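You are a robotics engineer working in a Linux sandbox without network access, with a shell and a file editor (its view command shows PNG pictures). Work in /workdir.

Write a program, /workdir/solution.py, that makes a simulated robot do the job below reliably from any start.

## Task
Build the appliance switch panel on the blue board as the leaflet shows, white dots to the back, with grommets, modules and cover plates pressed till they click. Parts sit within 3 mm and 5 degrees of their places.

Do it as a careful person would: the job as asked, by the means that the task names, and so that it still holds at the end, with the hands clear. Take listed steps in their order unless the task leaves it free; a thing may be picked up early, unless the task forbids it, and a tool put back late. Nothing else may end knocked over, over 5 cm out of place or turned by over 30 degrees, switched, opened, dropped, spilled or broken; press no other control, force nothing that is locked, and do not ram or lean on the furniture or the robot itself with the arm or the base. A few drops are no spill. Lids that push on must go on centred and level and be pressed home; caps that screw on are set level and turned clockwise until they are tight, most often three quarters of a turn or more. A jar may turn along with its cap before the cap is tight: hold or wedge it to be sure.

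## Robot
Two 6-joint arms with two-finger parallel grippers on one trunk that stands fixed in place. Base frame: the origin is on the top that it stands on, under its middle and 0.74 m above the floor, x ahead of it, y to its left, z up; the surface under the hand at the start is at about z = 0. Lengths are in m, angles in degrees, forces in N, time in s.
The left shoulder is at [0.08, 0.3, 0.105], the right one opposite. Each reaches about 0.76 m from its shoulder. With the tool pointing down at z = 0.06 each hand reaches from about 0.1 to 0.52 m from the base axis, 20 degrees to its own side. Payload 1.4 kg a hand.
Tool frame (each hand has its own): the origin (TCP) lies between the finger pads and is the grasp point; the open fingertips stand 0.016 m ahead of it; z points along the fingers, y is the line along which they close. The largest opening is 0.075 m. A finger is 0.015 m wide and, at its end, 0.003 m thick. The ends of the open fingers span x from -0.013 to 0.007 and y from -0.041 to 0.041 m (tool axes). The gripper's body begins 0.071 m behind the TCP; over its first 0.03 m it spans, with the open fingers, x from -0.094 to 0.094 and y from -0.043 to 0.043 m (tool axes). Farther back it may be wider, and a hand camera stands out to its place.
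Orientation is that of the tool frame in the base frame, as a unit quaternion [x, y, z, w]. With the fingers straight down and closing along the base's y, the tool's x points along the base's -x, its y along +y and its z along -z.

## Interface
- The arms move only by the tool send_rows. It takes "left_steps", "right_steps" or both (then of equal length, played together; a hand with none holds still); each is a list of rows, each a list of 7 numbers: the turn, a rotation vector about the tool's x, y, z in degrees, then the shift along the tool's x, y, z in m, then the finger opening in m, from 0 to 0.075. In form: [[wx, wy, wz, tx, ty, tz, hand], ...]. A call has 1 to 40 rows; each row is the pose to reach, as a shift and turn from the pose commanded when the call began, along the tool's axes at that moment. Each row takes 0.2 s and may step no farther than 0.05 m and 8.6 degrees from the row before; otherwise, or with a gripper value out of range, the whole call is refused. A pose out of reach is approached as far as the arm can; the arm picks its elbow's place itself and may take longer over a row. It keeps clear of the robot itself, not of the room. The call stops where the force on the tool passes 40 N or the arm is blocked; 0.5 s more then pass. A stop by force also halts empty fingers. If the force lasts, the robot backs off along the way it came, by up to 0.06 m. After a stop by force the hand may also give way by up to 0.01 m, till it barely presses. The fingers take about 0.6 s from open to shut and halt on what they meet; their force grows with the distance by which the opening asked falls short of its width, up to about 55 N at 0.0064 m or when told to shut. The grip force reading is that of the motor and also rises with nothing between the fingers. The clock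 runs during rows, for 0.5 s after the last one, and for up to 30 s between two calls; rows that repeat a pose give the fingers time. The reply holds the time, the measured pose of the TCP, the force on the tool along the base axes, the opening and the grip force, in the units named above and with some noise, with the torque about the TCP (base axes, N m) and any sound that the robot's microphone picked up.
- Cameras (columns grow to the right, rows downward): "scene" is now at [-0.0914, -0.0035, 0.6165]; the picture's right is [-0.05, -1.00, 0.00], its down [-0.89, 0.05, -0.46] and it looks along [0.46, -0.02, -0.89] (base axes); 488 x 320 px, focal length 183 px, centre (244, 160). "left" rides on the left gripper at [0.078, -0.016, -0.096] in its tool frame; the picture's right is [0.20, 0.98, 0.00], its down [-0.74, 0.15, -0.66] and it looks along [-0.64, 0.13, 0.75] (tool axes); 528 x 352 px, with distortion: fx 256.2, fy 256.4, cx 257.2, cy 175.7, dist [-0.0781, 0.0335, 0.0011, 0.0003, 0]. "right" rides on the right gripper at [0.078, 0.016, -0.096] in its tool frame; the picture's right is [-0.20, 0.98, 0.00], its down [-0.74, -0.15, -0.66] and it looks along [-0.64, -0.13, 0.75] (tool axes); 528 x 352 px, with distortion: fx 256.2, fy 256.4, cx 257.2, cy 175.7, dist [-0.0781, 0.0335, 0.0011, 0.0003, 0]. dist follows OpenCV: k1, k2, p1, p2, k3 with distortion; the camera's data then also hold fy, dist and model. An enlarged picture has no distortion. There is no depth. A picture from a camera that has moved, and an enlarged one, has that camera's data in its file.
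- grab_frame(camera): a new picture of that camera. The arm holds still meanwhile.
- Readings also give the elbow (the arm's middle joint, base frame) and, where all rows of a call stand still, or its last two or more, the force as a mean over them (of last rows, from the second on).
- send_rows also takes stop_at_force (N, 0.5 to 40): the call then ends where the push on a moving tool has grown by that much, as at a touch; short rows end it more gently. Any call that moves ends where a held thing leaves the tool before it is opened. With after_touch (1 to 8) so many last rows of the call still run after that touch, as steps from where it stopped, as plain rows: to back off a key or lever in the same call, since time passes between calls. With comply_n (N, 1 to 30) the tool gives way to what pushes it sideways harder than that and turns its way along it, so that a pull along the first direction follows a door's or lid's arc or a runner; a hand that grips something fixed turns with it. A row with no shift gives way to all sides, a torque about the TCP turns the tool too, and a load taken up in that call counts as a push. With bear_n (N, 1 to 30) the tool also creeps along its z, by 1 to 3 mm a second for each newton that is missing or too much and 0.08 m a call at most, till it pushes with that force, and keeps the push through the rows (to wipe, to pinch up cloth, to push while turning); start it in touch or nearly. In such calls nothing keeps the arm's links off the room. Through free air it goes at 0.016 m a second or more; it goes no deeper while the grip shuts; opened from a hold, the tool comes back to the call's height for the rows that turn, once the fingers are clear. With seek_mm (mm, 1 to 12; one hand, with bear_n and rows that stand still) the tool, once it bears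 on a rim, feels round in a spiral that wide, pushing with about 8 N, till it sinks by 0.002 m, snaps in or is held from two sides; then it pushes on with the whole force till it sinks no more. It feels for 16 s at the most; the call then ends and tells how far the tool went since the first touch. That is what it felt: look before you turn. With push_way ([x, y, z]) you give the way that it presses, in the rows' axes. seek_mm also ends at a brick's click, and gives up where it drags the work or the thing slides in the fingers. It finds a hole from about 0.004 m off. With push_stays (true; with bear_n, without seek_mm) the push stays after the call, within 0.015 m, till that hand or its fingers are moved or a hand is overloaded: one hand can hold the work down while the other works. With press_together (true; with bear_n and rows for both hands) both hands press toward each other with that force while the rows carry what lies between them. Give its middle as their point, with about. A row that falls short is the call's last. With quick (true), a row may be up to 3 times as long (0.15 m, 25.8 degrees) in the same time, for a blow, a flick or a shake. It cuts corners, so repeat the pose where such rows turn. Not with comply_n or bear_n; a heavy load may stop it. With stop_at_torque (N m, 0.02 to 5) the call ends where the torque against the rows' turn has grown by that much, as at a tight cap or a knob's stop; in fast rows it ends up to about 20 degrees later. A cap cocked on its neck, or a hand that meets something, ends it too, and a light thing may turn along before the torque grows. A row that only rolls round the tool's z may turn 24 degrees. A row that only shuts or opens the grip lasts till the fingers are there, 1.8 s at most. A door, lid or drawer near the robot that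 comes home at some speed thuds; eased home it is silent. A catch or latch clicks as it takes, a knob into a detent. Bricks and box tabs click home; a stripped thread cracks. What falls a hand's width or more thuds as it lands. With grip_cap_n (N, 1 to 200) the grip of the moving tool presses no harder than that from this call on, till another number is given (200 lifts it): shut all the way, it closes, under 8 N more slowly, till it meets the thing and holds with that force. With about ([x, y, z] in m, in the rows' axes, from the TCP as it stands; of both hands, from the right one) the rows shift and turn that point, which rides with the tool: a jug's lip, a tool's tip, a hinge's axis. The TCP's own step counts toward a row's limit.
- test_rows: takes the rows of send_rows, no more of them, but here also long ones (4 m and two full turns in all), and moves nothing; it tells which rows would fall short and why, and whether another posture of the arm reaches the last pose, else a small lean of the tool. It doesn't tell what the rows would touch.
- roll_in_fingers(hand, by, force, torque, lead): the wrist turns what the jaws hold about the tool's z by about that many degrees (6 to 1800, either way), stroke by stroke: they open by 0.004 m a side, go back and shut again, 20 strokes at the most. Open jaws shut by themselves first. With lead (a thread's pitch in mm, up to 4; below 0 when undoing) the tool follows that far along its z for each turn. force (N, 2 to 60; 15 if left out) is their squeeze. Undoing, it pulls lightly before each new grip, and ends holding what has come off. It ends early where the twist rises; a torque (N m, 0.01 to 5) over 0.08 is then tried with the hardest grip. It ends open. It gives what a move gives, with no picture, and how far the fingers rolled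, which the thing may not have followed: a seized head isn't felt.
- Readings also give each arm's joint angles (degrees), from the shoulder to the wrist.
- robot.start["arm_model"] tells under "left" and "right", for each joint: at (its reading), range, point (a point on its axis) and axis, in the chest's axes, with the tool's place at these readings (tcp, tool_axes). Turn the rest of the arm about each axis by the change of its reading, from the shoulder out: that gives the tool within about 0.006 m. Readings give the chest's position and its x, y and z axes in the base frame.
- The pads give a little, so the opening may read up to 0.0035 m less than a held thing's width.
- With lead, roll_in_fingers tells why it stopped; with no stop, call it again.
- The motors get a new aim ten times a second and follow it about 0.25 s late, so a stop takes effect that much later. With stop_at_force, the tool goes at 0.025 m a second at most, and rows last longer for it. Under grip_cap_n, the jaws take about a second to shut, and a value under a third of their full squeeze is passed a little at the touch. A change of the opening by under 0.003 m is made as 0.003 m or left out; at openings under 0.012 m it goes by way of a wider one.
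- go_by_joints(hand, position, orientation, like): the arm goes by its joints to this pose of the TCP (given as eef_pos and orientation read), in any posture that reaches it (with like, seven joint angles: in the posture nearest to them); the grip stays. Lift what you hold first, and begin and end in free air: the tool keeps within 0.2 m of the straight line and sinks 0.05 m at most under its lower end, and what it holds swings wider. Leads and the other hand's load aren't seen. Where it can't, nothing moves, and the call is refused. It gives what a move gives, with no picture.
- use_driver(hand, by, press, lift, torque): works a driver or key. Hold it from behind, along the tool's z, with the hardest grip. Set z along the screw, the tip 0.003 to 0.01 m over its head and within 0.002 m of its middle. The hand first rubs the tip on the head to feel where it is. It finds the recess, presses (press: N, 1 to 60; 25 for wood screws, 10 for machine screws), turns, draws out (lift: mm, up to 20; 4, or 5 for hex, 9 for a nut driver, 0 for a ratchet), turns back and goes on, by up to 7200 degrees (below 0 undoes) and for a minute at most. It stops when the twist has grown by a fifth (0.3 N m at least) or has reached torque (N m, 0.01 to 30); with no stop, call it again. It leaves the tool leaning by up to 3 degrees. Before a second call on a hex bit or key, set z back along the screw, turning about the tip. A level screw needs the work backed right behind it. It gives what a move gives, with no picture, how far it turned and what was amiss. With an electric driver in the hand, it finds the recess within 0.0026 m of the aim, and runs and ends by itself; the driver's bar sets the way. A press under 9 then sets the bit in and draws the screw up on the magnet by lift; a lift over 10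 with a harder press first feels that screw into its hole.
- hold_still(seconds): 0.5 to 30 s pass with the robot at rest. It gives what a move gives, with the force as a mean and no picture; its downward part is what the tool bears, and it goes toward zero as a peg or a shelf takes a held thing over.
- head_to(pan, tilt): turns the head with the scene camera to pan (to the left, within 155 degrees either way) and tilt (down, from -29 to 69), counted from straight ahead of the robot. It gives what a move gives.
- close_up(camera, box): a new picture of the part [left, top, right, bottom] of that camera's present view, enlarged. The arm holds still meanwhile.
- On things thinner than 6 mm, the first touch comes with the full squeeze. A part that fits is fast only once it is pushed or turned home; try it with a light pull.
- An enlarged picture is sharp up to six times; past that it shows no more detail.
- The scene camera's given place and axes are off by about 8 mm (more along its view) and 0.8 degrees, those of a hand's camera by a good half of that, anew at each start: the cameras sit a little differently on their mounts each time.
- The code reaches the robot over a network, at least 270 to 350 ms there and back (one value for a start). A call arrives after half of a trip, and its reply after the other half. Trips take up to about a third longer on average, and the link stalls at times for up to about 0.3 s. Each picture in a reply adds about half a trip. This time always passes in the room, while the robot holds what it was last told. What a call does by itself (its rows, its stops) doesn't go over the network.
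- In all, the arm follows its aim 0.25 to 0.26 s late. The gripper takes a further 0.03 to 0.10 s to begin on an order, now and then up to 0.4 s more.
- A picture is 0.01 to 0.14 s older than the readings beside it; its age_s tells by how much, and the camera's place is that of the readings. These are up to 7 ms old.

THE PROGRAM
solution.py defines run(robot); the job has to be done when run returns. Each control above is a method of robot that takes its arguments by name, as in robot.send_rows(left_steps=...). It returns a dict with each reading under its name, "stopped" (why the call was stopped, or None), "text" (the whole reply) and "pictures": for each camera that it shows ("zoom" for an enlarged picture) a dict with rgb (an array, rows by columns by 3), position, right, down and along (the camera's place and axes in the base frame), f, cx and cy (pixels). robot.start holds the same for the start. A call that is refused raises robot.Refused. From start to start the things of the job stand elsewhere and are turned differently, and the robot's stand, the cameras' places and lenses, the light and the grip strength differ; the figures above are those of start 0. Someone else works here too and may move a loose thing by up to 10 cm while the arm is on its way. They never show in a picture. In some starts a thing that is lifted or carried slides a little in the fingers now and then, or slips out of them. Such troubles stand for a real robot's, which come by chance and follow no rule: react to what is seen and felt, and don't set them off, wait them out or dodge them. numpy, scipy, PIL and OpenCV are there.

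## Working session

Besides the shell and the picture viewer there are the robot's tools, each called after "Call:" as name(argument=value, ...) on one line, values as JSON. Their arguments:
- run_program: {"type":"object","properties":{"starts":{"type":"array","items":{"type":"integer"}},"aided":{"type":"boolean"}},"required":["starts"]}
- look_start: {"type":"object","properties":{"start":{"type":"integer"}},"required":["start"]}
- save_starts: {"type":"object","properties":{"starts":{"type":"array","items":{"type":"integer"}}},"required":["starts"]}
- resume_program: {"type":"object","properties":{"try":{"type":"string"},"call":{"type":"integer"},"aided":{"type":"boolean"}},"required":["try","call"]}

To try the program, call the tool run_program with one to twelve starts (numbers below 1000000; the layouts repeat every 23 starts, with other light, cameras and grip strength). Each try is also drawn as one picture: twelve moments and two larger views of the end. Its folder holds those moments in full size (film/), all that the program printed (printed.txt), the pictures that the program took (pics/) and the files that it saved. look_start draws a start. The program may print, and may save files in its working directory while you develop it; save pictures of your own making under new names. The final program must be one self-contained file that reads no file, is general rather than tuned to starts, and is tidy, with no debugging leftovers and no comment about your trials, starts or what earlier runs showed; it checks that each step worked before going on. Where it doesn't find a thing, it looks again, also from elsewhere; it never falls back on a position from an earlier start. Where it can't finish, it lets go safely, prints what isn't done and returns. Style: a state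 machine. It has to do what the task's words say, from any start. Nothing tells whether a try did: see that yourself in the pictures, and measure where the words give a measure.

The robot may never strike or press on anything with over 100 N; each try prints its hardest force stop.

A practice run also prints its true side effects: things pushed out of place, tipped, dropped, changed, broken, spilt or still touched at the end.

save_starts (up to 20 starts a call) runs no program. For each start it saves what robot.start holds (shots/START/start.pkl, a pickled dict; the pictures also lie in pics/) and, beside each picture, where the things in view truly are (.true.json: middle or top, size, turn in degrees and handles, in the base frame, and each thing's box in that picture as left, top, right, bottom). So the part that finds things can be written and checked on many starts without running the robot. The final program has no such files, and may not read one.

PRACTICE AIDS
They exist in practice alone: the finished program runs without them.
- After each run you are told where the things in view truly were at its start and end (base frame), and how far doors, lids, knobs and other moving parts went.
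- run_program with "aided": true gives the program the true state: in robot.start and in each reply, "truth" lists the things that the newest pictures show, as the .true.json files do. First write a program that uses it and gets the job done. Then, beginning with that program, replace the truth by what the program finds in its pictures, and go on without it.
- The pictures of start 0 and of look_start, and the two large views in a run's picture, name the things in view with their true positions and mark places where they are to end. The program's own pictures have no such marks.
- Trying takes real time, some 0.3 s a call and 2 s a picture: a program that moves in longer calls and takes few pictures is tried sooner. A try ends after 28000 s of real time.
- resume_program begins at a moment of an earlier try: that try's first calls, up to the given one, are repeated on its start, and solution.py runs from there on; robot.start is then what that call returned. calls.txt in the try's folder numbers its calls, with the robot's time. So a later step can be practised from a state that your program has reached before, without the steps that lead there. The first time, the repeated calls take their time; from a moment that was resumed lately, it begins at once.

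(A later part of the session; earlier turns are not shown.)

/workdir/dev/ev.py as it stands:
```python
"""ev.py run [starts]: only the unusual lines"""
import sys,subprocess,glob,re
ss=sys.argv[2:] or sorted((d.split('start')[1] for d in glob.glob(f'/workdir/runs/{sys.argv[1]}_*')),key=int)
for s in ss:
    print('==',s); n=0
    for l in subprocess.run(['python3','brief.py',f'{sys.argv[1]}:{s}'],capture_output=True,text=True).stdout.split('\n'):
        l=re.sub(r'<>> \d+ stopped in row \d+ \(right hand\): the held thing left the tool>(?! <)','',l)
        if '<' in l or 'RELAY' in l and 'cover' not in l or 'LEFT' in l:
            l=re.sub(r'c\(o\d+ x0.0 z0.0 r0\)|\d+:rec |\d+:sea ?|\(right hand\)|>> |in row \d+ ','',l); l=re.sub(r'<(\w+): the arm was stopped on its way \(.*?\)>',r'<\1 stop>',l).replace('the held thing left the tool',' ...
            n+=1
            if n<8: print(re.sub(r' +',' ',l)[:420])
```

Call:
run_program(starts=[111,115,116,117,118,119,120,121,122,123,124,125])

```text
start 111: the program ran to its end; ended at 1173 s after 704 calls; force stops 0; side effects: none; picture: runs/036_start111/film.png
truly, at the start (base frame, m): blue mounting board middle [0.319, -0.219, 0.033], turned -91.0 degrees; grid yoke middle [0.124, -0.097, 0.004], turned -53.0 degrees; grid yoke middle [0.299, -0.011, 0.004], turned -82.0 degrees; brown fuse carrier middle [0.345, -0.555, 0.011], turned -53.0 degrees; black fuse carrier middle [0.251, -0.358, 0.011], turned -103.0 degrees; cable grommet middle [0.277, -0.572, 0.008], turned -120.0 degrees; brass cover plate middle [0.406, 0.013, 0.008], turned -83.0 degrees; cable grommet middle [0.487, -0.398, 0.008], turned -92.0 degrees; brass cover plate middle [0.496, -0.018, 0.008], turned -86.0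 degrees; red switch module middle [0.419, -0.438, 0.019], turned -60.0 degrees; green switch module middle [0.311, -0.356, 0.019], turned -92.0 degrees; blue switch module middle [0.443, -0.498, 0.019], turned -94.0 degrees; yellow switch module middle [0.323, -0.505, 0.019], turned -104.0 degrees; grey blank module middle [0.489, -0.27, 0.018], turned -127.0 degrees; white fuse module middle [0.289, -0.447, 0.018], turned -109.0 degrees; white fuse module middle [0.383, -0.497, 0.018], turned -90.0 degrees
truly, at the end (base frame, m): blue mounting board middle [0.319, -0.219, 0.033], turned -91.0 degrees; grid yoke middle [0.359, -0.22, 0.06], turned -91.0 degrees; grid yoke middle [0.279, -0.218, 0.06], turned -91.0 degrees; brown fuse carrier middle [0.279, -0.204, 0.078], turned -91.0 degrees; black fuse carrier middle [0.279, -0.232, 0.078], turned -91.0 degrees; red fuse carrier middle [0.278, -0.261, 0.078], turned -92.0 degrees; brass cover plate middle [0.359, -0.22, 0.064], turned -91.0 degrees; brass cover plate middle [0.279, -0.218, 0.064], turned -92.0 degrees; red switch module middle [0.36, -0.178, 0.063], turned -91.0 degrees; green switch module middle [0.36, -0.206, 0.063], turned -91.0 degrees; blue switch module middle [0.359, -0.234, 0.063], turned -91.0 degrees; yellow switch module middle [0.358, -0.262, 0.063], turned -91.0 degrees; grey blank module middle [0.28, -0.176, 0.062], turned -91.0 degrees; white fuse module middle [0.28, -0.204, 0.062], turned -91.0 degrees; white fuse module middle [0.279, -0.232, 0.062], turned -91.0 degrees; white fuse module middle [0.279, -0.26, 0.062], turned -91.0 degrees
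fitted 17 calls 704

start 115: the program ran to its end; ended at 1424 s after 989 calls; force stops 0; side effects: none; picture: runs/036_start115/film.png
truly, at the start (base frame, m): blue mounting board middle [0.323, -0.138, 0.033], turned -93.0 degrees; grid yoke middle [0.131, 0.005, 0.004], turned -109.0 degrees; grid yoke middle [0.287, 0.116, 0.004], turned -114.0 degrees; brown fuse carrier middle [0.158, -0.27, 0.011], turned -90.0 degrees; black fuse carrier middle [0.151, -0.201, 0.011], turned -94.0 degrees; red fuse carrier middle [0.227, -0.284, 0.011], turned -89.0 degrees; brass cover plate middle [0.406, 0.078, 0.008], turned -84.0 degrees; cable grommet middle [0.5, -0.19, 0.008], turned -88.0 degrees; brass cover plate middle [0.496, 0.121, 0.008], turned -90.0 degrees; red switch module middle [0.401, -0.344, 0.019], turned -95.0 degrees; green switch module middle [0.293, -0.283, 0.019], turned -110.0 degrees; blue switch module middle [0.475, -0.418, 0.019], turned -118.0 degrees; yellow switch module middle [0.286, -0.397, 0.019], turned -88.0 degrees; grey blank module middle [0.405, -0.278, 0.018], turned -84.0 degrees; white fuse module middle [0.336, -0.347, 0.018], turned -92.0 degrees; white fuse module middle [0.373, -0.428, 0.018], turned -101.0 degrees
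truly, at the end (base frame, m): blue mounting board middle [0.323, -0.138, 0.033], turned -93.0 degrees; brown fuse carrier middle [0.283, -0.121, 0.078], turned -93.0 degrees; black fuse carrier middle [0.282, -0.15, 0.078], turned -93.0 degrees; red fuse carrier middle [0.28, -0.178, 0.078], turned -92.0 degrees; brass cover plate middle [0.363, -0.14, 0.064], turned -92.0 degrees; brass cover plate middle [0.283, -0.136, 0.064], turned -93.0 degrees; red switch module middle [0.365, -0.098, 0.063], turned -93.0 degrees; green switch module middle [0.364, -0.126, 0.063], turned -92.0 degrees; blue switch module middle [0.362, -0.154, 0.063], turned -93.0 degrees; yellow switch module middle [0.361, -0.182, 0.063], turned -92.0 degrees; grey blank module middle [0.285, -0.094, 0.062], turned -92.0 degrees; white fuse module middle [0.284, -0.122, 0.062], turned -93.0 degrees; white fuse module middle [0.281, -0.178, 0.062], turned -93.0 degrees; white fuse module middle [0.282, -0.15, 0.062], turned -92.0 degrees; walnut parquet block middle [0.23, 0.3, 0.009], turned -90.0 degrees; black sample frame middle [0.326, 0.54, 0.018], turned -90.0 degrees
fitted 17 calls 989

start 116: the program ran to its end; ended at 1329 s after 822 calls; force stops 0; side effects: none; picture: runs/036_start116/film.png
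truly, at the start (base frame, m): blue mounting board middle [0.371, -0.151, 0.033], turned -90.0 degrees; grid yoke middle [0.163, 0.058, 0.004], turned -78.0 degrees; grid yoke middle [0.284, 0.059, 0.004], turned -100.0 degrees; black fuse carrier middle [0.144, -0.175, 0.011], turned -111.0 degrees; red fuse carrier middle [0.145, -0.282, 0.011], turned -113.0 degrees; brass cover plate middle [0.406, 0.07, 0.008], turned -85.0 degrees; cable grommet middle [0.432, -0.286, 0.008], turned -83.0 degrees; brass cover plate middle [0.512, 0.117, 0.008], turned -88.0 degrees; red switch module middle [0.388, -0.343, 0.019], turned -91.0 degrees; green switch module middle [0.223, -0.221, 0.019], turned -89.0 degrees; blue switch module middle [0.455, -0.333, 0.019], turned -101.0 degrees; yellow switch module middle [0.3, -0.385, 0.019], turned -94.0 degrees; grey blank module middle [0.369, -0.293, 0.018], turned -94.0 degrees; white fuse module middle [0.304, -0.294, 0.018], turned -100.0 degrees; white fuse module middle [0.379, -0.398, 0.018], turned -81.0 degrees; white fuse module middle [0.358, -0.484, 0.018], turned -65.0 degrees
truly, at the end (base frame, m): blue mounting board middle [0.37, -0.15, 0.033], turned -90.0 degrees; brown fuse carrier middle [0.329, -0.137, 0.078], turned -90.0 degrees; black fuse carrier middle [0.33, -0.164, 0.078], turned -89.0 degrees; red fuse carrier middle [0.33, -0.193, 0.078], turned -90.0 degrees; brass cover plate middle [0.41, -0.15, 0.064], turned -89.0 degrees; brass cover plate middle [0.33, -0.151, 0.064], turned -89.0 degrees; red switch module middle [0.409, -0.108, 0.063], turned -89.0 degrees; green switch module middle [0.41, -0.136, 0.063], turned -89.0 degrees; blue switch module middle [0.41, -0.164, 0.063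], turned -90.0 degrees; yellow switch module middle [0.41, -0.192, 0.063], turned -90.0 degrees; grey blank module middle [0.329, -0.109, 0.062], turned -90.0 degrees; white fuse module middle [0.33, -0.137, 0.062], turned -90.0 degrees; white fuse module middle [0.33, -0.165, 0.062], turned -90.0 degrees; white fuse module middle [0.33, -0.193, 0.062], turned -90.0 degrees; walnut parquet block middle [0.23, 0.3, 0.009], turned -90.0 degrees; black sample frame middle [0.326, 0.54, 0.018], turned -90.0 degrees
fitted 17 calls 822

start 117: the program ran to its end; ended at 1390 s after 855 calls; force stops 0; side effects: none; picture: runs/036_start117/film.png
truly, at the start (base frame, m): blue mounting board middle [0.323, -0.12, 0.033], turned -88.0 degrees; grid yoke middle [0.192, 0.08, 0.004], turned -91.0 degrees; grid yoke middle [0.28, 0.12, 0.004], turned -105.0 degrees; black fuse carrier middle [0.155, -0.261, 0.011], turned -54.0 degrees; red fuse carrier middle [0.179, -0.326, 0.011], turned -53.0 degrees; brass cover plate middle [0.399, 0.081, 0.008], turned -88.0 degrees; cable grommet middle [0.457, -0.274, 0.008], turned -94.0 degrees; brass cover plate middle [0.494, 0.122, 0.008], turned -97.0 degrees; red switch module middle [0.458, -0.333, 0.019], turned -83.0 degrees; green switch module middle [0.315, -0.267, 0.019], turned -113.0 degrees; blue switch module middle [0.408, -0.451, 0.019], turned -127.0 degrees; yellow switch module middle [0.312, -0.399, 0.019], turned -83.0 degrees; grey blank module middle [0.397, -0.268, 0.018], turned -90.0 degrees; white fuse module middle [0.305, -0.348, 0.018], turned -101.0 degrees; white fuse module middle [0.39, -0.345, 0.018], turned -82.0 degrees; white fuse module middle [0.323, -0.477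, 0.018], turned -89.0 degrees
truly, at the end (base frame, m): blue mounting board middle [0.315, -0.137, 0.033], turned -86.0 degrees; grid yoke middle [0.355, -0.134, 0.06], turned -85.0 degrees; grid yoke middle [0.276, -0.14, 0.06], turned -86.0 degrees; brown fuse carrier middle [0.334, -0.273, 0.011], turned -91.0 degrees; black fuse carrier middle [0.277, -0.154, 0.078], turned -86.0 degrees; red fuse carrier middle [0.179, -0.326, 0.011], turned -53.0 degrees; brass cover plate middle [0.399, 0.081, 0.008], turned -88.0 degrees; brass cover plate middle [0.494, 0.122, 0.008], turned -97.0 degrees; red switch module middle [0.352, -0.092, 0.063], turned -85.0 degrees; green switch module middle [0.354, -0.12, 0.063], turned -85.0 degrees; blue switch module middle [0.356, -0.148, 0.063], turned -86.0 degrees; yellow switch module middle [0.358, -0.176, 0.063], turned -86.0 degrees; grey blank module middle [0.272, -0.098, 0.062], turned -85.0 degrees; white fuse module middle [0.274, -0.126, 0.062], turned -85.0 degrees; white fuse module middle [0.278, -0.182, 0.062], turned -86.0 degrees; white fuse module middle [0.276, -0.154, 0.062], turned -86.0 degrees
fitted 13 calls 855

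start 118: the program ran to its end; ended at 1594 s after 990 calls; force stops 2, the hardest at 43 N; side effects: none; picture: runs/036_start118/film.png
truly, at the start (base frame, m): blue mounting board middle [0.339, -0.136, 0.033], turned -88.0 degrees; grid yoke middle [0.104, -0.018, 0.004], turned -108.0 degrees; grid yoke middle [0.264, 0.082, 0.004], turned -86.0 degrees; black fuse carrier middle [0.175, -0.161, 0.011], turned -104.0 degrees; red fuse carrier middle [0.217, -0.317, 0.011], turned -113.0 degrees; brass cover plate middle [0.398, 0.078, 0.008], turned -86.0 degrees; cable grommet middle [0.404, -0.278, 0.008], turned -113.0 degrees; brass cover plate middle [0.488, 0.093, 0.008], turned -85.0 degrees; red switch module middle [0.477, -0.339, 0.019], turned -65.0 degrees; green switch module middle [0.322, -0.271, 0.019], turned -96.0 degrees; blue switch module middle [0.501, -0.414, 0.019], turned -61.0 degrees; yellow switch module middle [0.319, -0.392, 0.019], turned -114.0 degrees; grey blank module middle [0.391, -0.325, 0.018], turned -88.0 degrees; white fuse module middle [0.298, -0.321, 0.018], turned -75.0 degrees; white fuse module middle [0.406, -0.377, 0.018], turned -109.0 degrees; white fuse module middle [0.335, -0.442, 0.018], turned -89.0 degrees
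truly, at the end (base frame, m): blue mounting board middle [0.338, -0.133, 0.033], turned -89.0 degrees; brown fuse carrier middle [0.297, -0.12, 0.078], turned -89.0 degrees; black fuse carrier middle [0.298, -0.148, 0.078], turned -89.0 degrees; red fuse carrier middle [0.298, -0.176, 0.078], turned -89.0 degrees; brass cover plate middle [0.378, -0.132, 0.064], turned -89.0 degrees; brass cover plate middle [0.298, -0.133, 0.064], turned -90.0 degrees; red switch module middle [0.377, -0.09, 0.063], turned -89.0 degrees; green switch module middle [0.378, -0.118, 0.063], turned -88.0 degrees; blue switch module middle [0.378, -0.146, 0.063], turned -89.0 degrees; yellow switch module middle [0.379, -0.174, 0.063], turned -89.0 degrees; grey blank module middle [0.297, -0.091, 0.062], turned -89.0 degrees; white fuse module middle [0.298, -0.119, 0.062], turned -89.0 degrees; white fuse module middle [0.299, -0.175, 0.062], turned -89.0 degrees; white fuse module middle [0.298, -0.147, 0.062], turned -89.0 degrees; walnut parquet block middle [0.23, 0.3, 0.009], turned -90.0 degrees; black sample frame middle [0.326, 0.54, 0.018], turned -90.0 degrees
fitted 17 calls 990

start 119: the program ran to its end; ended at 1539 s after 888 calls; force stops 0; side effects: none; picture: runs/036_start119/film.png
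truly, at the start (base frame, m): blue mounting board middle [0.362, -0.135, 0.033], turned -89.0 degrees; grid yoke middle [0.173, -0.013, 0.004], turned -126.0 degrees; grid yoke middle [0.308, 0.063, 0.004], turned -76.0 degrees; black fuse carrier middle [0.114, -0.177, 0.011], turned -93.0 degrees; red fuse carrier middle [0.172, -0.343, 0.011], turned -126.0 degrees; cable grommet middle [0.24, -0.445, 0.008], turned -113.0 degrees; brass cover plate middle [0.405, 0.1, 0.008], turned -97.0 degrees; cable grommet middle [0.474, -0.297, 0.008], turned -105.0 degrees; brass cover plate middle [0.49, 0.075, 0.008], turned -90.0 degrees; red switch module middle [0.413, -0.342, 0.019], turned -110.0 degrees; green switch module middle [0.194, -0.212, 0.019], turned -91.0 degrees; blue switch module middle [0.479, -0.443, 0.019], turned -73.0 degrees; yellow switch module middle [0.324, -0.391, 0.019], turned -95.0 degrees; grey blank module middle [0.386, -0.277, 0.018], turned -85.0 degrees; white fuse module middle [0.315, -0.336, 0.018], turned -61.0 degrees; white fuse module middle [0.4, -0.419, 0.018], turned -96.0 degrees
truly, at the end (base frame, m): blue mounting board middle [0.361, -0.133, 0.033], turned -89.0 degrees; brown fuse carrier middle [0.321, -0.12, 0.078], turned -89.0 degrees; black fuse carrier middle [0.322, -0.148, 0.078], turned -88.0 degrees; red fuse carrier middle [0.322, -0.176, 0.078], turned -89.0 degrees; brass cover plate middle [0.401, -0.133, 0.064], turned -89.0 degrees; brass cover plate middle [0.321, -0.134, 0.064], turned -89.0 degrees; red switch module middle [0.4, -0.091, 0.063], turned -88.0 degrees; green switch module middle [0.401, -0.119, 0.063], turned -88.0 degrees; blue switch module middle [0.401, -0.147, 0.063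], turned -89.0 degrees; yellow switch module middle [0.402, -0.175, 0.063], turned -89.0 degrees; grey blank module middle [0.32, -0.092, 0.062], turned -89.0 degrees; white fuse module middle [0.321, -0.12, 0.062], turned -89.0 degrees; white fuse module middle [0.322, -0.176, 0.062], turned -89.0 degrees; white fuse module middle [0.321, -0.148, 0.062], turned -89.0 degrees; walnut parquet block middle [0.23, 0.3, 0.009], turned -90.0 degrees; black sample frame middle [0.326, 0.54, 0.018], turned -90.0 degrees
fitted 17 calls 888

start 120: the program ran to its end; ended at 1417 s after 890 calls; force stops 0; side effects: none; picture: runs/036_start120/film.png
truly, at the start (base frame, m): blue mounting board middle [0.359, -0.126, 0.033], turned -89.0 degrees; grid yoke middle [0.135, 0.02, 0.004], turned -92.0 degrees; grid yoke middle [0.263, 0.066, 0.004], turned -89.0 degrees; black fuse carrier middle [0.142, -0.175, 0.011], turned -86.0 degrees; red fuse carrier middle [0.243, -0.334, 0.011], turned -118.0 degrees; cable grommet middle [0.125, -0.442, 0.008], turned -82.0 degrees; brass cover plate middle [0.396, 0.08, 0.008], turned -81.0 degrees; cable grommet middle [0.454, -0.292, 0.008], turned -62.0 degrees; brass cover plate middle [0.518, 0.082, 0.008], turned -109.0 degrees; red switch module middle [0.375, -0.338, 0.019], turned -108.0 degrees; green switch module middle [0.302, -0.269, 0.019], turned -102.0 degrees; yellow switch module middle [0.29, -0.395, 0.019], turned -75.0 degrees; grey blank module middle [0.395, -0.276, 0.018], turned -82.0 degrees; white fuse module middle [0.311, -0.317, 0.018], turned -95.0 degrees; white fuse module middle [0.386, -0.421, 0.018], turned -109.0 degrees; white fuse module middle [0.323, -0.445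, 0.018], turned -91.0 degrees
truly, at the end (base frame, m): blue mounting board middle [0.354, -0.13, 0.033], turned -90.0 degrees; brown fuse carrier middle [0.314, -0.115, 0.078], turned -90.0 degrees; black fuse carrier middle [0.314, -0.144, 0.078], turned -89.0 degrees; red fuse carrier middle [0.314, -0.171, 0.078], turned -88.0 degrees; brass cover plate middle [0.394, -0.13, 0.064], turned -90.0 degrees; brass cover plate middle [0.314, -0.129, 0.064], turned -90.0 degrees; red switch module middle [0.395, -0.088, 0.063], turned -90.0 degrees; green switch module middle [0.395, -0.116, 0.063], turned -90.0 degrees; blue switch module middle [0.394, -0.144, 0.063], turned -90.0 degrees; yellow switch module middle [0.394, -0.172, 0.063], turned -90.0 degrees; grey blank module middle [0.315, -0.087, 0.062], turned -90.0 degrees; white fuse module middle [0.315, -0.115, 0.062], turned -90.0 degrees; white fuse module middle [0.314, -0.171, 0.062], turned -90.0 degrees; white fuse module middle [0.314, -0.143, 0.062], turned -90.0 degrees; walnut parquet block middle [0.23, 0.3, 0.009], turned -90.0 degrees; black sample frame middle [0.326, 0.54, 0.018], turned -90.0 degrees
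fitted 17 calls 890

start 121: the program ran to its end; ended at 1259 s after 788 calls; force stops 0; side effects: none; picture: runs/036_start121/film.png
truly, at the start (base frame, m): blue mounting board middle [0.35, -0.135, 0.033], turned -98.0 degrees; grid yoke middle [0.132, -0.037, 0.004], turned -92.0 degrees; grid yoke middle [0.251, 0.099, 0.004], turned -75.0 degrees; black fuse carrier middle [0.148, -0.177, 0.011], turned -105.0 degrees; red fuse carrier middle [0.235, -0.285, 0.011], turned -115.0 degrees; brass cover plate middle [0.392, 0.122, 0.008], turned -95.0 degrees; cable grommet middle [0.504, -0.255, 0.008], turned -102.0 degrees; brass cover plate middle [0.478, 0.117, 0.008], turned -93.0 degrees; red switch module middle [0.431, -0.339, 0.019], turned -81.0 degrees; green switch module middle [0.315, -0.296, 0.019], turned -93.0 degrees; blue switch module middle [0.478, -0.446, 0.019], turned -65.0 degrees; yellow switch module middle [0.306, -0.408, 0.019], turned -85.0 degrees; grey blank module middle [0.404, -0.292, 0.018], turned -87.0 degrees; white fuse module middle [0.305, -0.35, 0.018], turned -102.0 degrees; white fuse module middle [0.388, -0.432, 0.018], turned -100.0 degrees; white fuse module middle [0.401, -0.483, 0.018], turned -95.0 degrees
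truly, at the end (base frame, m): blue mounting board middle [0.35, -0.135, 0.033], turned -98.0 degrees; brown fuse carrier middle [0.312, -0.115, 0.078], turned -99.0 degrees; black fuse carrier middle [0.308, -0.142, 0.078], turned -98.0 degrees; red fuse carrier middle [0.304, -0.171, 0.078], turned -98.0 degrees; brass cover plate middle [0.389, -0.141, 0.064], turned -98.0 degrees; brass cover plate middle [0.31, -0.129, 0.064], turned -98.0 degrees; red switch module middle [0.395, -0.099, 0.063], turned -98.0 degrees; green switch module middle [0.391, -0.127, 0.063], turned -98.0 degrees; blue switch module middle [0.387, -0.154, 0.063], turned -99.0 degrees; yellow switch module middle [0.383, -0.182, 0.063], turned -99.0 degrees; grey blank module middle [0.316, -0.087, 0.062], turned -98.0 degrees; white fuse module middle [0.312, -0.115, 0.062], turned -98.0 degrees; white fuse module middle [0.308, -0.143, 0.062], turned -99.0 degrees; white fuse module middle [0.304, -0.171, 0.062], turned -98.0 degrees; walnut parquet block middle [0.23, 0.3, 0.009], turned -90.0 degrees; black sample frame middle [0.326, 0.54, 0.018], turned -90.0 degrees
fitted 17 calls 788

start 122: the program ran to its end; ended at 1360 s after 837 calls; force stops 0; side effects: none; picture: runs/036_start122/film.png
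truly, at the start (base frame, m): blue mounting board middle [0.321, -0.143, 0.033], turned -96.0 degrees; grid yoke middle [0.187, 0.059, 0.004], turned -80.0 degrees; grid yoke middle [0.276, 0.114, 0.004], turned -95.0 degrees; brown fuse carrier middle [0.315, -0.441, 0.011], turned -83.0 degrees; black fuse carrier middle [0.126, -0.19, 0.011], turned -98.0 degrees; red fuse carrier middle [0.235, -0.341, 0.011], turned -90.0 degrees; brass cover plate middle [0.402, 0.061, 0.008], turned -92.0 degrees; cable grommet middle [0.502, -0.27, 0.008], turned -107.0 degrees; brass cover plate middle [0.484, 0.085, 0.008], turned -87.0 degrees; red switch module middle [0.422, -0.328, 0.019], turned -91.0 degrees; green switch module middle [0.309, -0.285, 0.019], turned -90.0 degrees; blue switch module middle [0.484, -0.363, 0.019], turned -88.0 degrees; yellow switch module middle [0.308, -0.398, 0.019], turned -93.0 degrees; grey blank module middle [0.481, -0.208, 0.018], turned -61.0 degrees; white fuse module middle [0.294, -0.34, 0.018], turned -65.0 degrees; white fuse module middle [0.41, -0.38, 0.018], turned -119.0 degrees
truly, at the end (base frame, m): blue mounting board middle [0.321, -0.144, 0.033], turned -96.0 degrees; brown fuse carrier middle [0.284, -0.125, 0.078], turned -96.0 degrees; black fuse carrier middle [0.28, -0.154, 0.078], turned -97.0 degrees; red fuse carrier middle [0.277, -0.182, 0.078], turned -96.0 degrees; brass cover plate middle [0.361, -0.148, 0.064], turned -96.0 degrees; brass cover plate middle [0.281, -0.14, 0.064], turned -96.0 degrees; red switch module middle [0.365, -0.106, 0.063], turned -96.0 degrees; green switch module middle [0.362, -0.134, 0.063], turned -96.0 degrees; blue switch module middle [0.36, -0.162,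 0.063], turned -96.0 degrees; yellow switch module middle [0.357, -0.19, 0.063], turned -96.0 degrees; grey blank module middle [0.286, -0.098, 0.062], turned -96.0 degrees; white fuse module middle [0.28, -0.154, 0.062], turned -96.0 degrees; white fuse module middle [0.277, -0.182, 0.062], turned -96.0 degrees; white fuse module middle [0.283, -0.126, 0.062], turned -96.0 degrees; walnut parquet block middle [0.23, 0.3, 0.009], turned -90.0 degrees; walnut parquet block middle [0.3, 0.3, 0.009], turned -90.0 degrees
fitted 17 calls 837

start 123: the program ran to its end; ended at 1548 s after 909 calls; force stops 0; side effects: none; picture: runs/036_start123/film.png
truly, at the start (base frame, m): blue mounting board middle [0.328, -0.128, 0.033], turned -95.0 degrees; grid yoke middle [0.148, 0.075, 0.004], turned -61.0 degrees; grid yoke middle [0.294, 0.106, 0.004], turned -111.0 degrees; black fuse carrier middle [0.138, -0.239, 0.011], turned -105.0 degrees; brass cover plate middle [0.396, 0.081, 0.008], turned -90.0 degrees; cable grommet middle [0.473, -0.27, 0.008], turned -87.0 degrees; brass cover plate middle [0.49, 0.075, 0.008], turned -90.0 degrees; red switch module middle [0.386, -0.331, 0.019], turned -94.0 degrees; green switch module middle [0.307, -0.28, 0.019], turned -78.0 degrees; blue switch module middle [0.477, -0.441, 0.019], turned -87.0 degrees; yellow switch module middle [0.307, -0.404, 0.019], turned -84.0 degrees; grey blank module middle [0.387, -0.279, 0.018], turned -89.0 degrees; white fuse module middle [0.303, -0.351, 0.018], turned -86.0 degrees; white fuse module middle [0.496, -0.338, 0.018], turned -76.0 degrees; white fuse module middle [0.396, -0.496, 0.018], turned -120.0 degrees; oak parquet block middle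 [0.37, 0.3, 0.009], turned -90.0 degrees
truly, at the end (base frame, m): blue mounting board middle [0.328, -0.128, 0.033], turned -96.0 degrees; brown fuse carrier middle [0.289, -0.11, 0.078], turned -94.0 degrees; black fuse carrier middle [0.286, -0.138, 0.078], turned -95.0 degrees; red fuse carrier middle [0.283, -0.165, 0.078], turned -96.0 degrees; brass cover plate middle [0.367, -0.131, 0.064], turned -95.0 degrees; brass cover plate middle [0.288, -0.124, 0.064], turned -96.0 degrees; red switch module middle [0.372, -0.09, 0.063], turned -95.0 degrees; green switch module middle [0.369, -0.118, 0.063], turned -95.0 degrees; blue switch module middle [0.366, -0.145, 0.063], turned -95.0 degrees; yellow switch module middle [0.363, -0.173, 0.063], turned -95.0 degrees; grey blank module middle [0.292, -0.082, 0.062], turned -95.0 degrees; white fuse module middle [0.289, -0.11, 0.062], turned -95.0 degrees; white fuse module middle [0.284, -0.166, 0.062], turned -96.0 degrees; white fuse module middle [0.287, -0.138, 0.062], turned -96.0 degrees; walnut parquet block middle [0.23, 0.3, 0.009], turned -90.0 degrees; black sample frame middle [0.326, 0.54, 0.018], turned -90.0 degrees
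fitted 17 calls 909

start 124: the program ran to its end; ended at 1481 s after 886 calls; force stops 0; side effects: none; picture: runs/036_start124/film.png
truly, at the start (base frame, m): blue mounting board middle [0.284, -0.142, 0.033], turned -85.0 degrees; grid yoke middle [0.171, 0.079, 0.004], turned -108.0 degrees; grid yoke middle [0.281, 0.106, 0.004], turned -93.0 degrees; black fuse carrier middle [0.24, -0.283, 0.011], turned -85.0 degrees; cable grommet middle [0.192, -0.487, 0.008], turned -92.0 degrees; brass cover plate middle [0.406, 0.1, 0.008], turned -97.0 degrees; cable grommet middle [0.433, -0.15, 0.008], turned -90.0 degrees; brass cover plate middle [0.537, 0.079, 0.008], turned -92.0 degrees; red switch module middle [0.419, -0.334, 0.019], turned -73.0 degrees; green switch module middle [0.445, -0.196, 0.019], turned -101.0 degrees; blue switch module middle [0.334, -0.504, 0.019], turned -85.0 degrees; yellow switch module middle [0.318, -0.4, 0.019], turned -95.0 degrees; grey blank module middle [0.379, -0.284, 0.018], turned -89.0 degrees; white fuse module middle [0.305, -0.323, 0.018], turned -93.0 degrees; white fuse module middle [0.399, -0.415, 0.018], turned -96.0 degrees; white fuse module middle [0.29, -0.445, 0.018], turned -87.0 degrees
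truly, at the end (base frame, m): blue mounting board middle [0.282, -0.141, 0.033], turned -85.0 degrees; brown fuse carrier middle [0.241, -0.131, 0.078], turned -86.0 degrees; black fuse carrier middle [0.244, -0.158, 0.078], turned -84.0 degrees; red fuse carrier middle [0.246, -0.186, 0.078], turned -84.0 degrees; brass cover plate middle [0.322, -0.137, 0.064], turned -84.0 degrees; brass cover plate middle [0.243, -0.144, 0.064], turned -85.0 degrees; red switch module middle [0.318, -0.095, 0.063], turned -84.0 degrees; green switch module middle [0.321, -0.123, 0.063], turned -85.0 degrees; blue switch module middle [0.324, -0.151, 0.063], turned -86.0 degrees; yellow switch module middle [0.326, -0.179, 0.063], turned -85.0 degrees; grey blank module middle [0.239, -0.102, 0.062], turned -85.0 degrees; white fuse module middle [0.241, -0.13, 0.062], turned -85.0 degrees; white fuse module middle [0.247, -0.186, 0.062], turned -84.0 degrees; white fuse module middle [0.244, -0.158, 0.062], turned -85.0 degrees; walnut parquet block middle [0.23, 0.3, 0.009], turned -90.0 degrees; black sample frame middle [0.326, 0.54, 0.018], turned -90.0 degrees
fitted 17 calls 886

start 125: the program ran to its end; ended at 1606 s after 1020 calls; force stops 0; side effects: none; picture: runs/036_start125/film.png
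truly, at the start (base frame, m): blue mounting board middle [0.342, -0.149, 0.033], turned -90.0 degrees; grid yoke middle [0.18, 0.044, 0.004], turned -71.0 degrees; grid yoke middle [0.278, 0.116, 0.004], turned -84.0 degrees; black fuse carrier middle [0.174, -0.207, 0.011], turned -108.0 degrees; red fuse carrier middle [0.153, -0.276, 0.011], turned -65.0 degrees; cable grommet middle [0.125, -0.442, 0.008], turned -94.0 degrees; brass cover plate middle [0.395, 0.102, 0.008], turned -85.0 degrees; cable grommet middle [0.492, -0.266, 0.008], turned -92.0 degrees; brass cover plate middle [0.487, 0.056, 0.008], turned -97.0 degrees; red switch module middle [0.408, -0.338, 0.019], turned -74.0 degrees; green switch module middle [0.319, -0.294, 0.019], turned -79.0 degrees; blue switch module middle [0.483, -0.379, 0.019], turned -126.0 degrees; yellow switch module middle [0.313, -0.396, 0.019], turned -69.0 degrees; grey blank module middle [0.402, -0.28, 0.018], turned -91.0 degrees; white fuse module middle [0.291, -0.346, 0.018], turned -86.0 degrees; white fuse module middle [0.388, -0.414, 0.018], turned -111.0 degrees
truly, at the end (base frame, m): blue mounting board middle [0.342, -0.149, 0.033], turned -90.0 degrees; brown fuse carrier middle [0.301, -0.135, 0.078], turned -90.0 degrees; black fuse carrier middle [0.302, -0.163, 0.078], turned -90.0 degrees; red fuse carrier middle [0.301, -0.191, 0.078], turned -89.0 degrees; brass cover plate middle [0.382, -0.149, 0.064], turned -89.0 degrees; brass cover plate middle [0.302, -0.149, 0.064], turned -90.0 degrees; red switch module middle [0.382, -0.107, 0.063], turned -90.0 degrees; green switch module middle [0.382, -0.135, 0.063], turned -90.0 degrees; blue switch module middle [0.382, -0.163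, 0.063], turned -90.0 degrees; yellow switch module middle [0.382, -0.191, 0.063], turned -90.0 degrees; grey blank module middle [0.302, -0.107, 0.062], turned -90.0 degrees; white fuse module middle [0.302, -0.135, 0.062], turned -90.0 degrees; white fuse module middle [0.302, -0.191, 0.062], turned -90.0 degrees; white fuse module middle [0.302, -0.163, 0.062], turned -90.0 degrees; walnut parquet block middle [0.23, 0.3, 0.009], turned -90.0 degrees; black sample frame middle [0.326, 0.54, 0.018], turned -90.0 degrees
fitted 17 calls 1020
```

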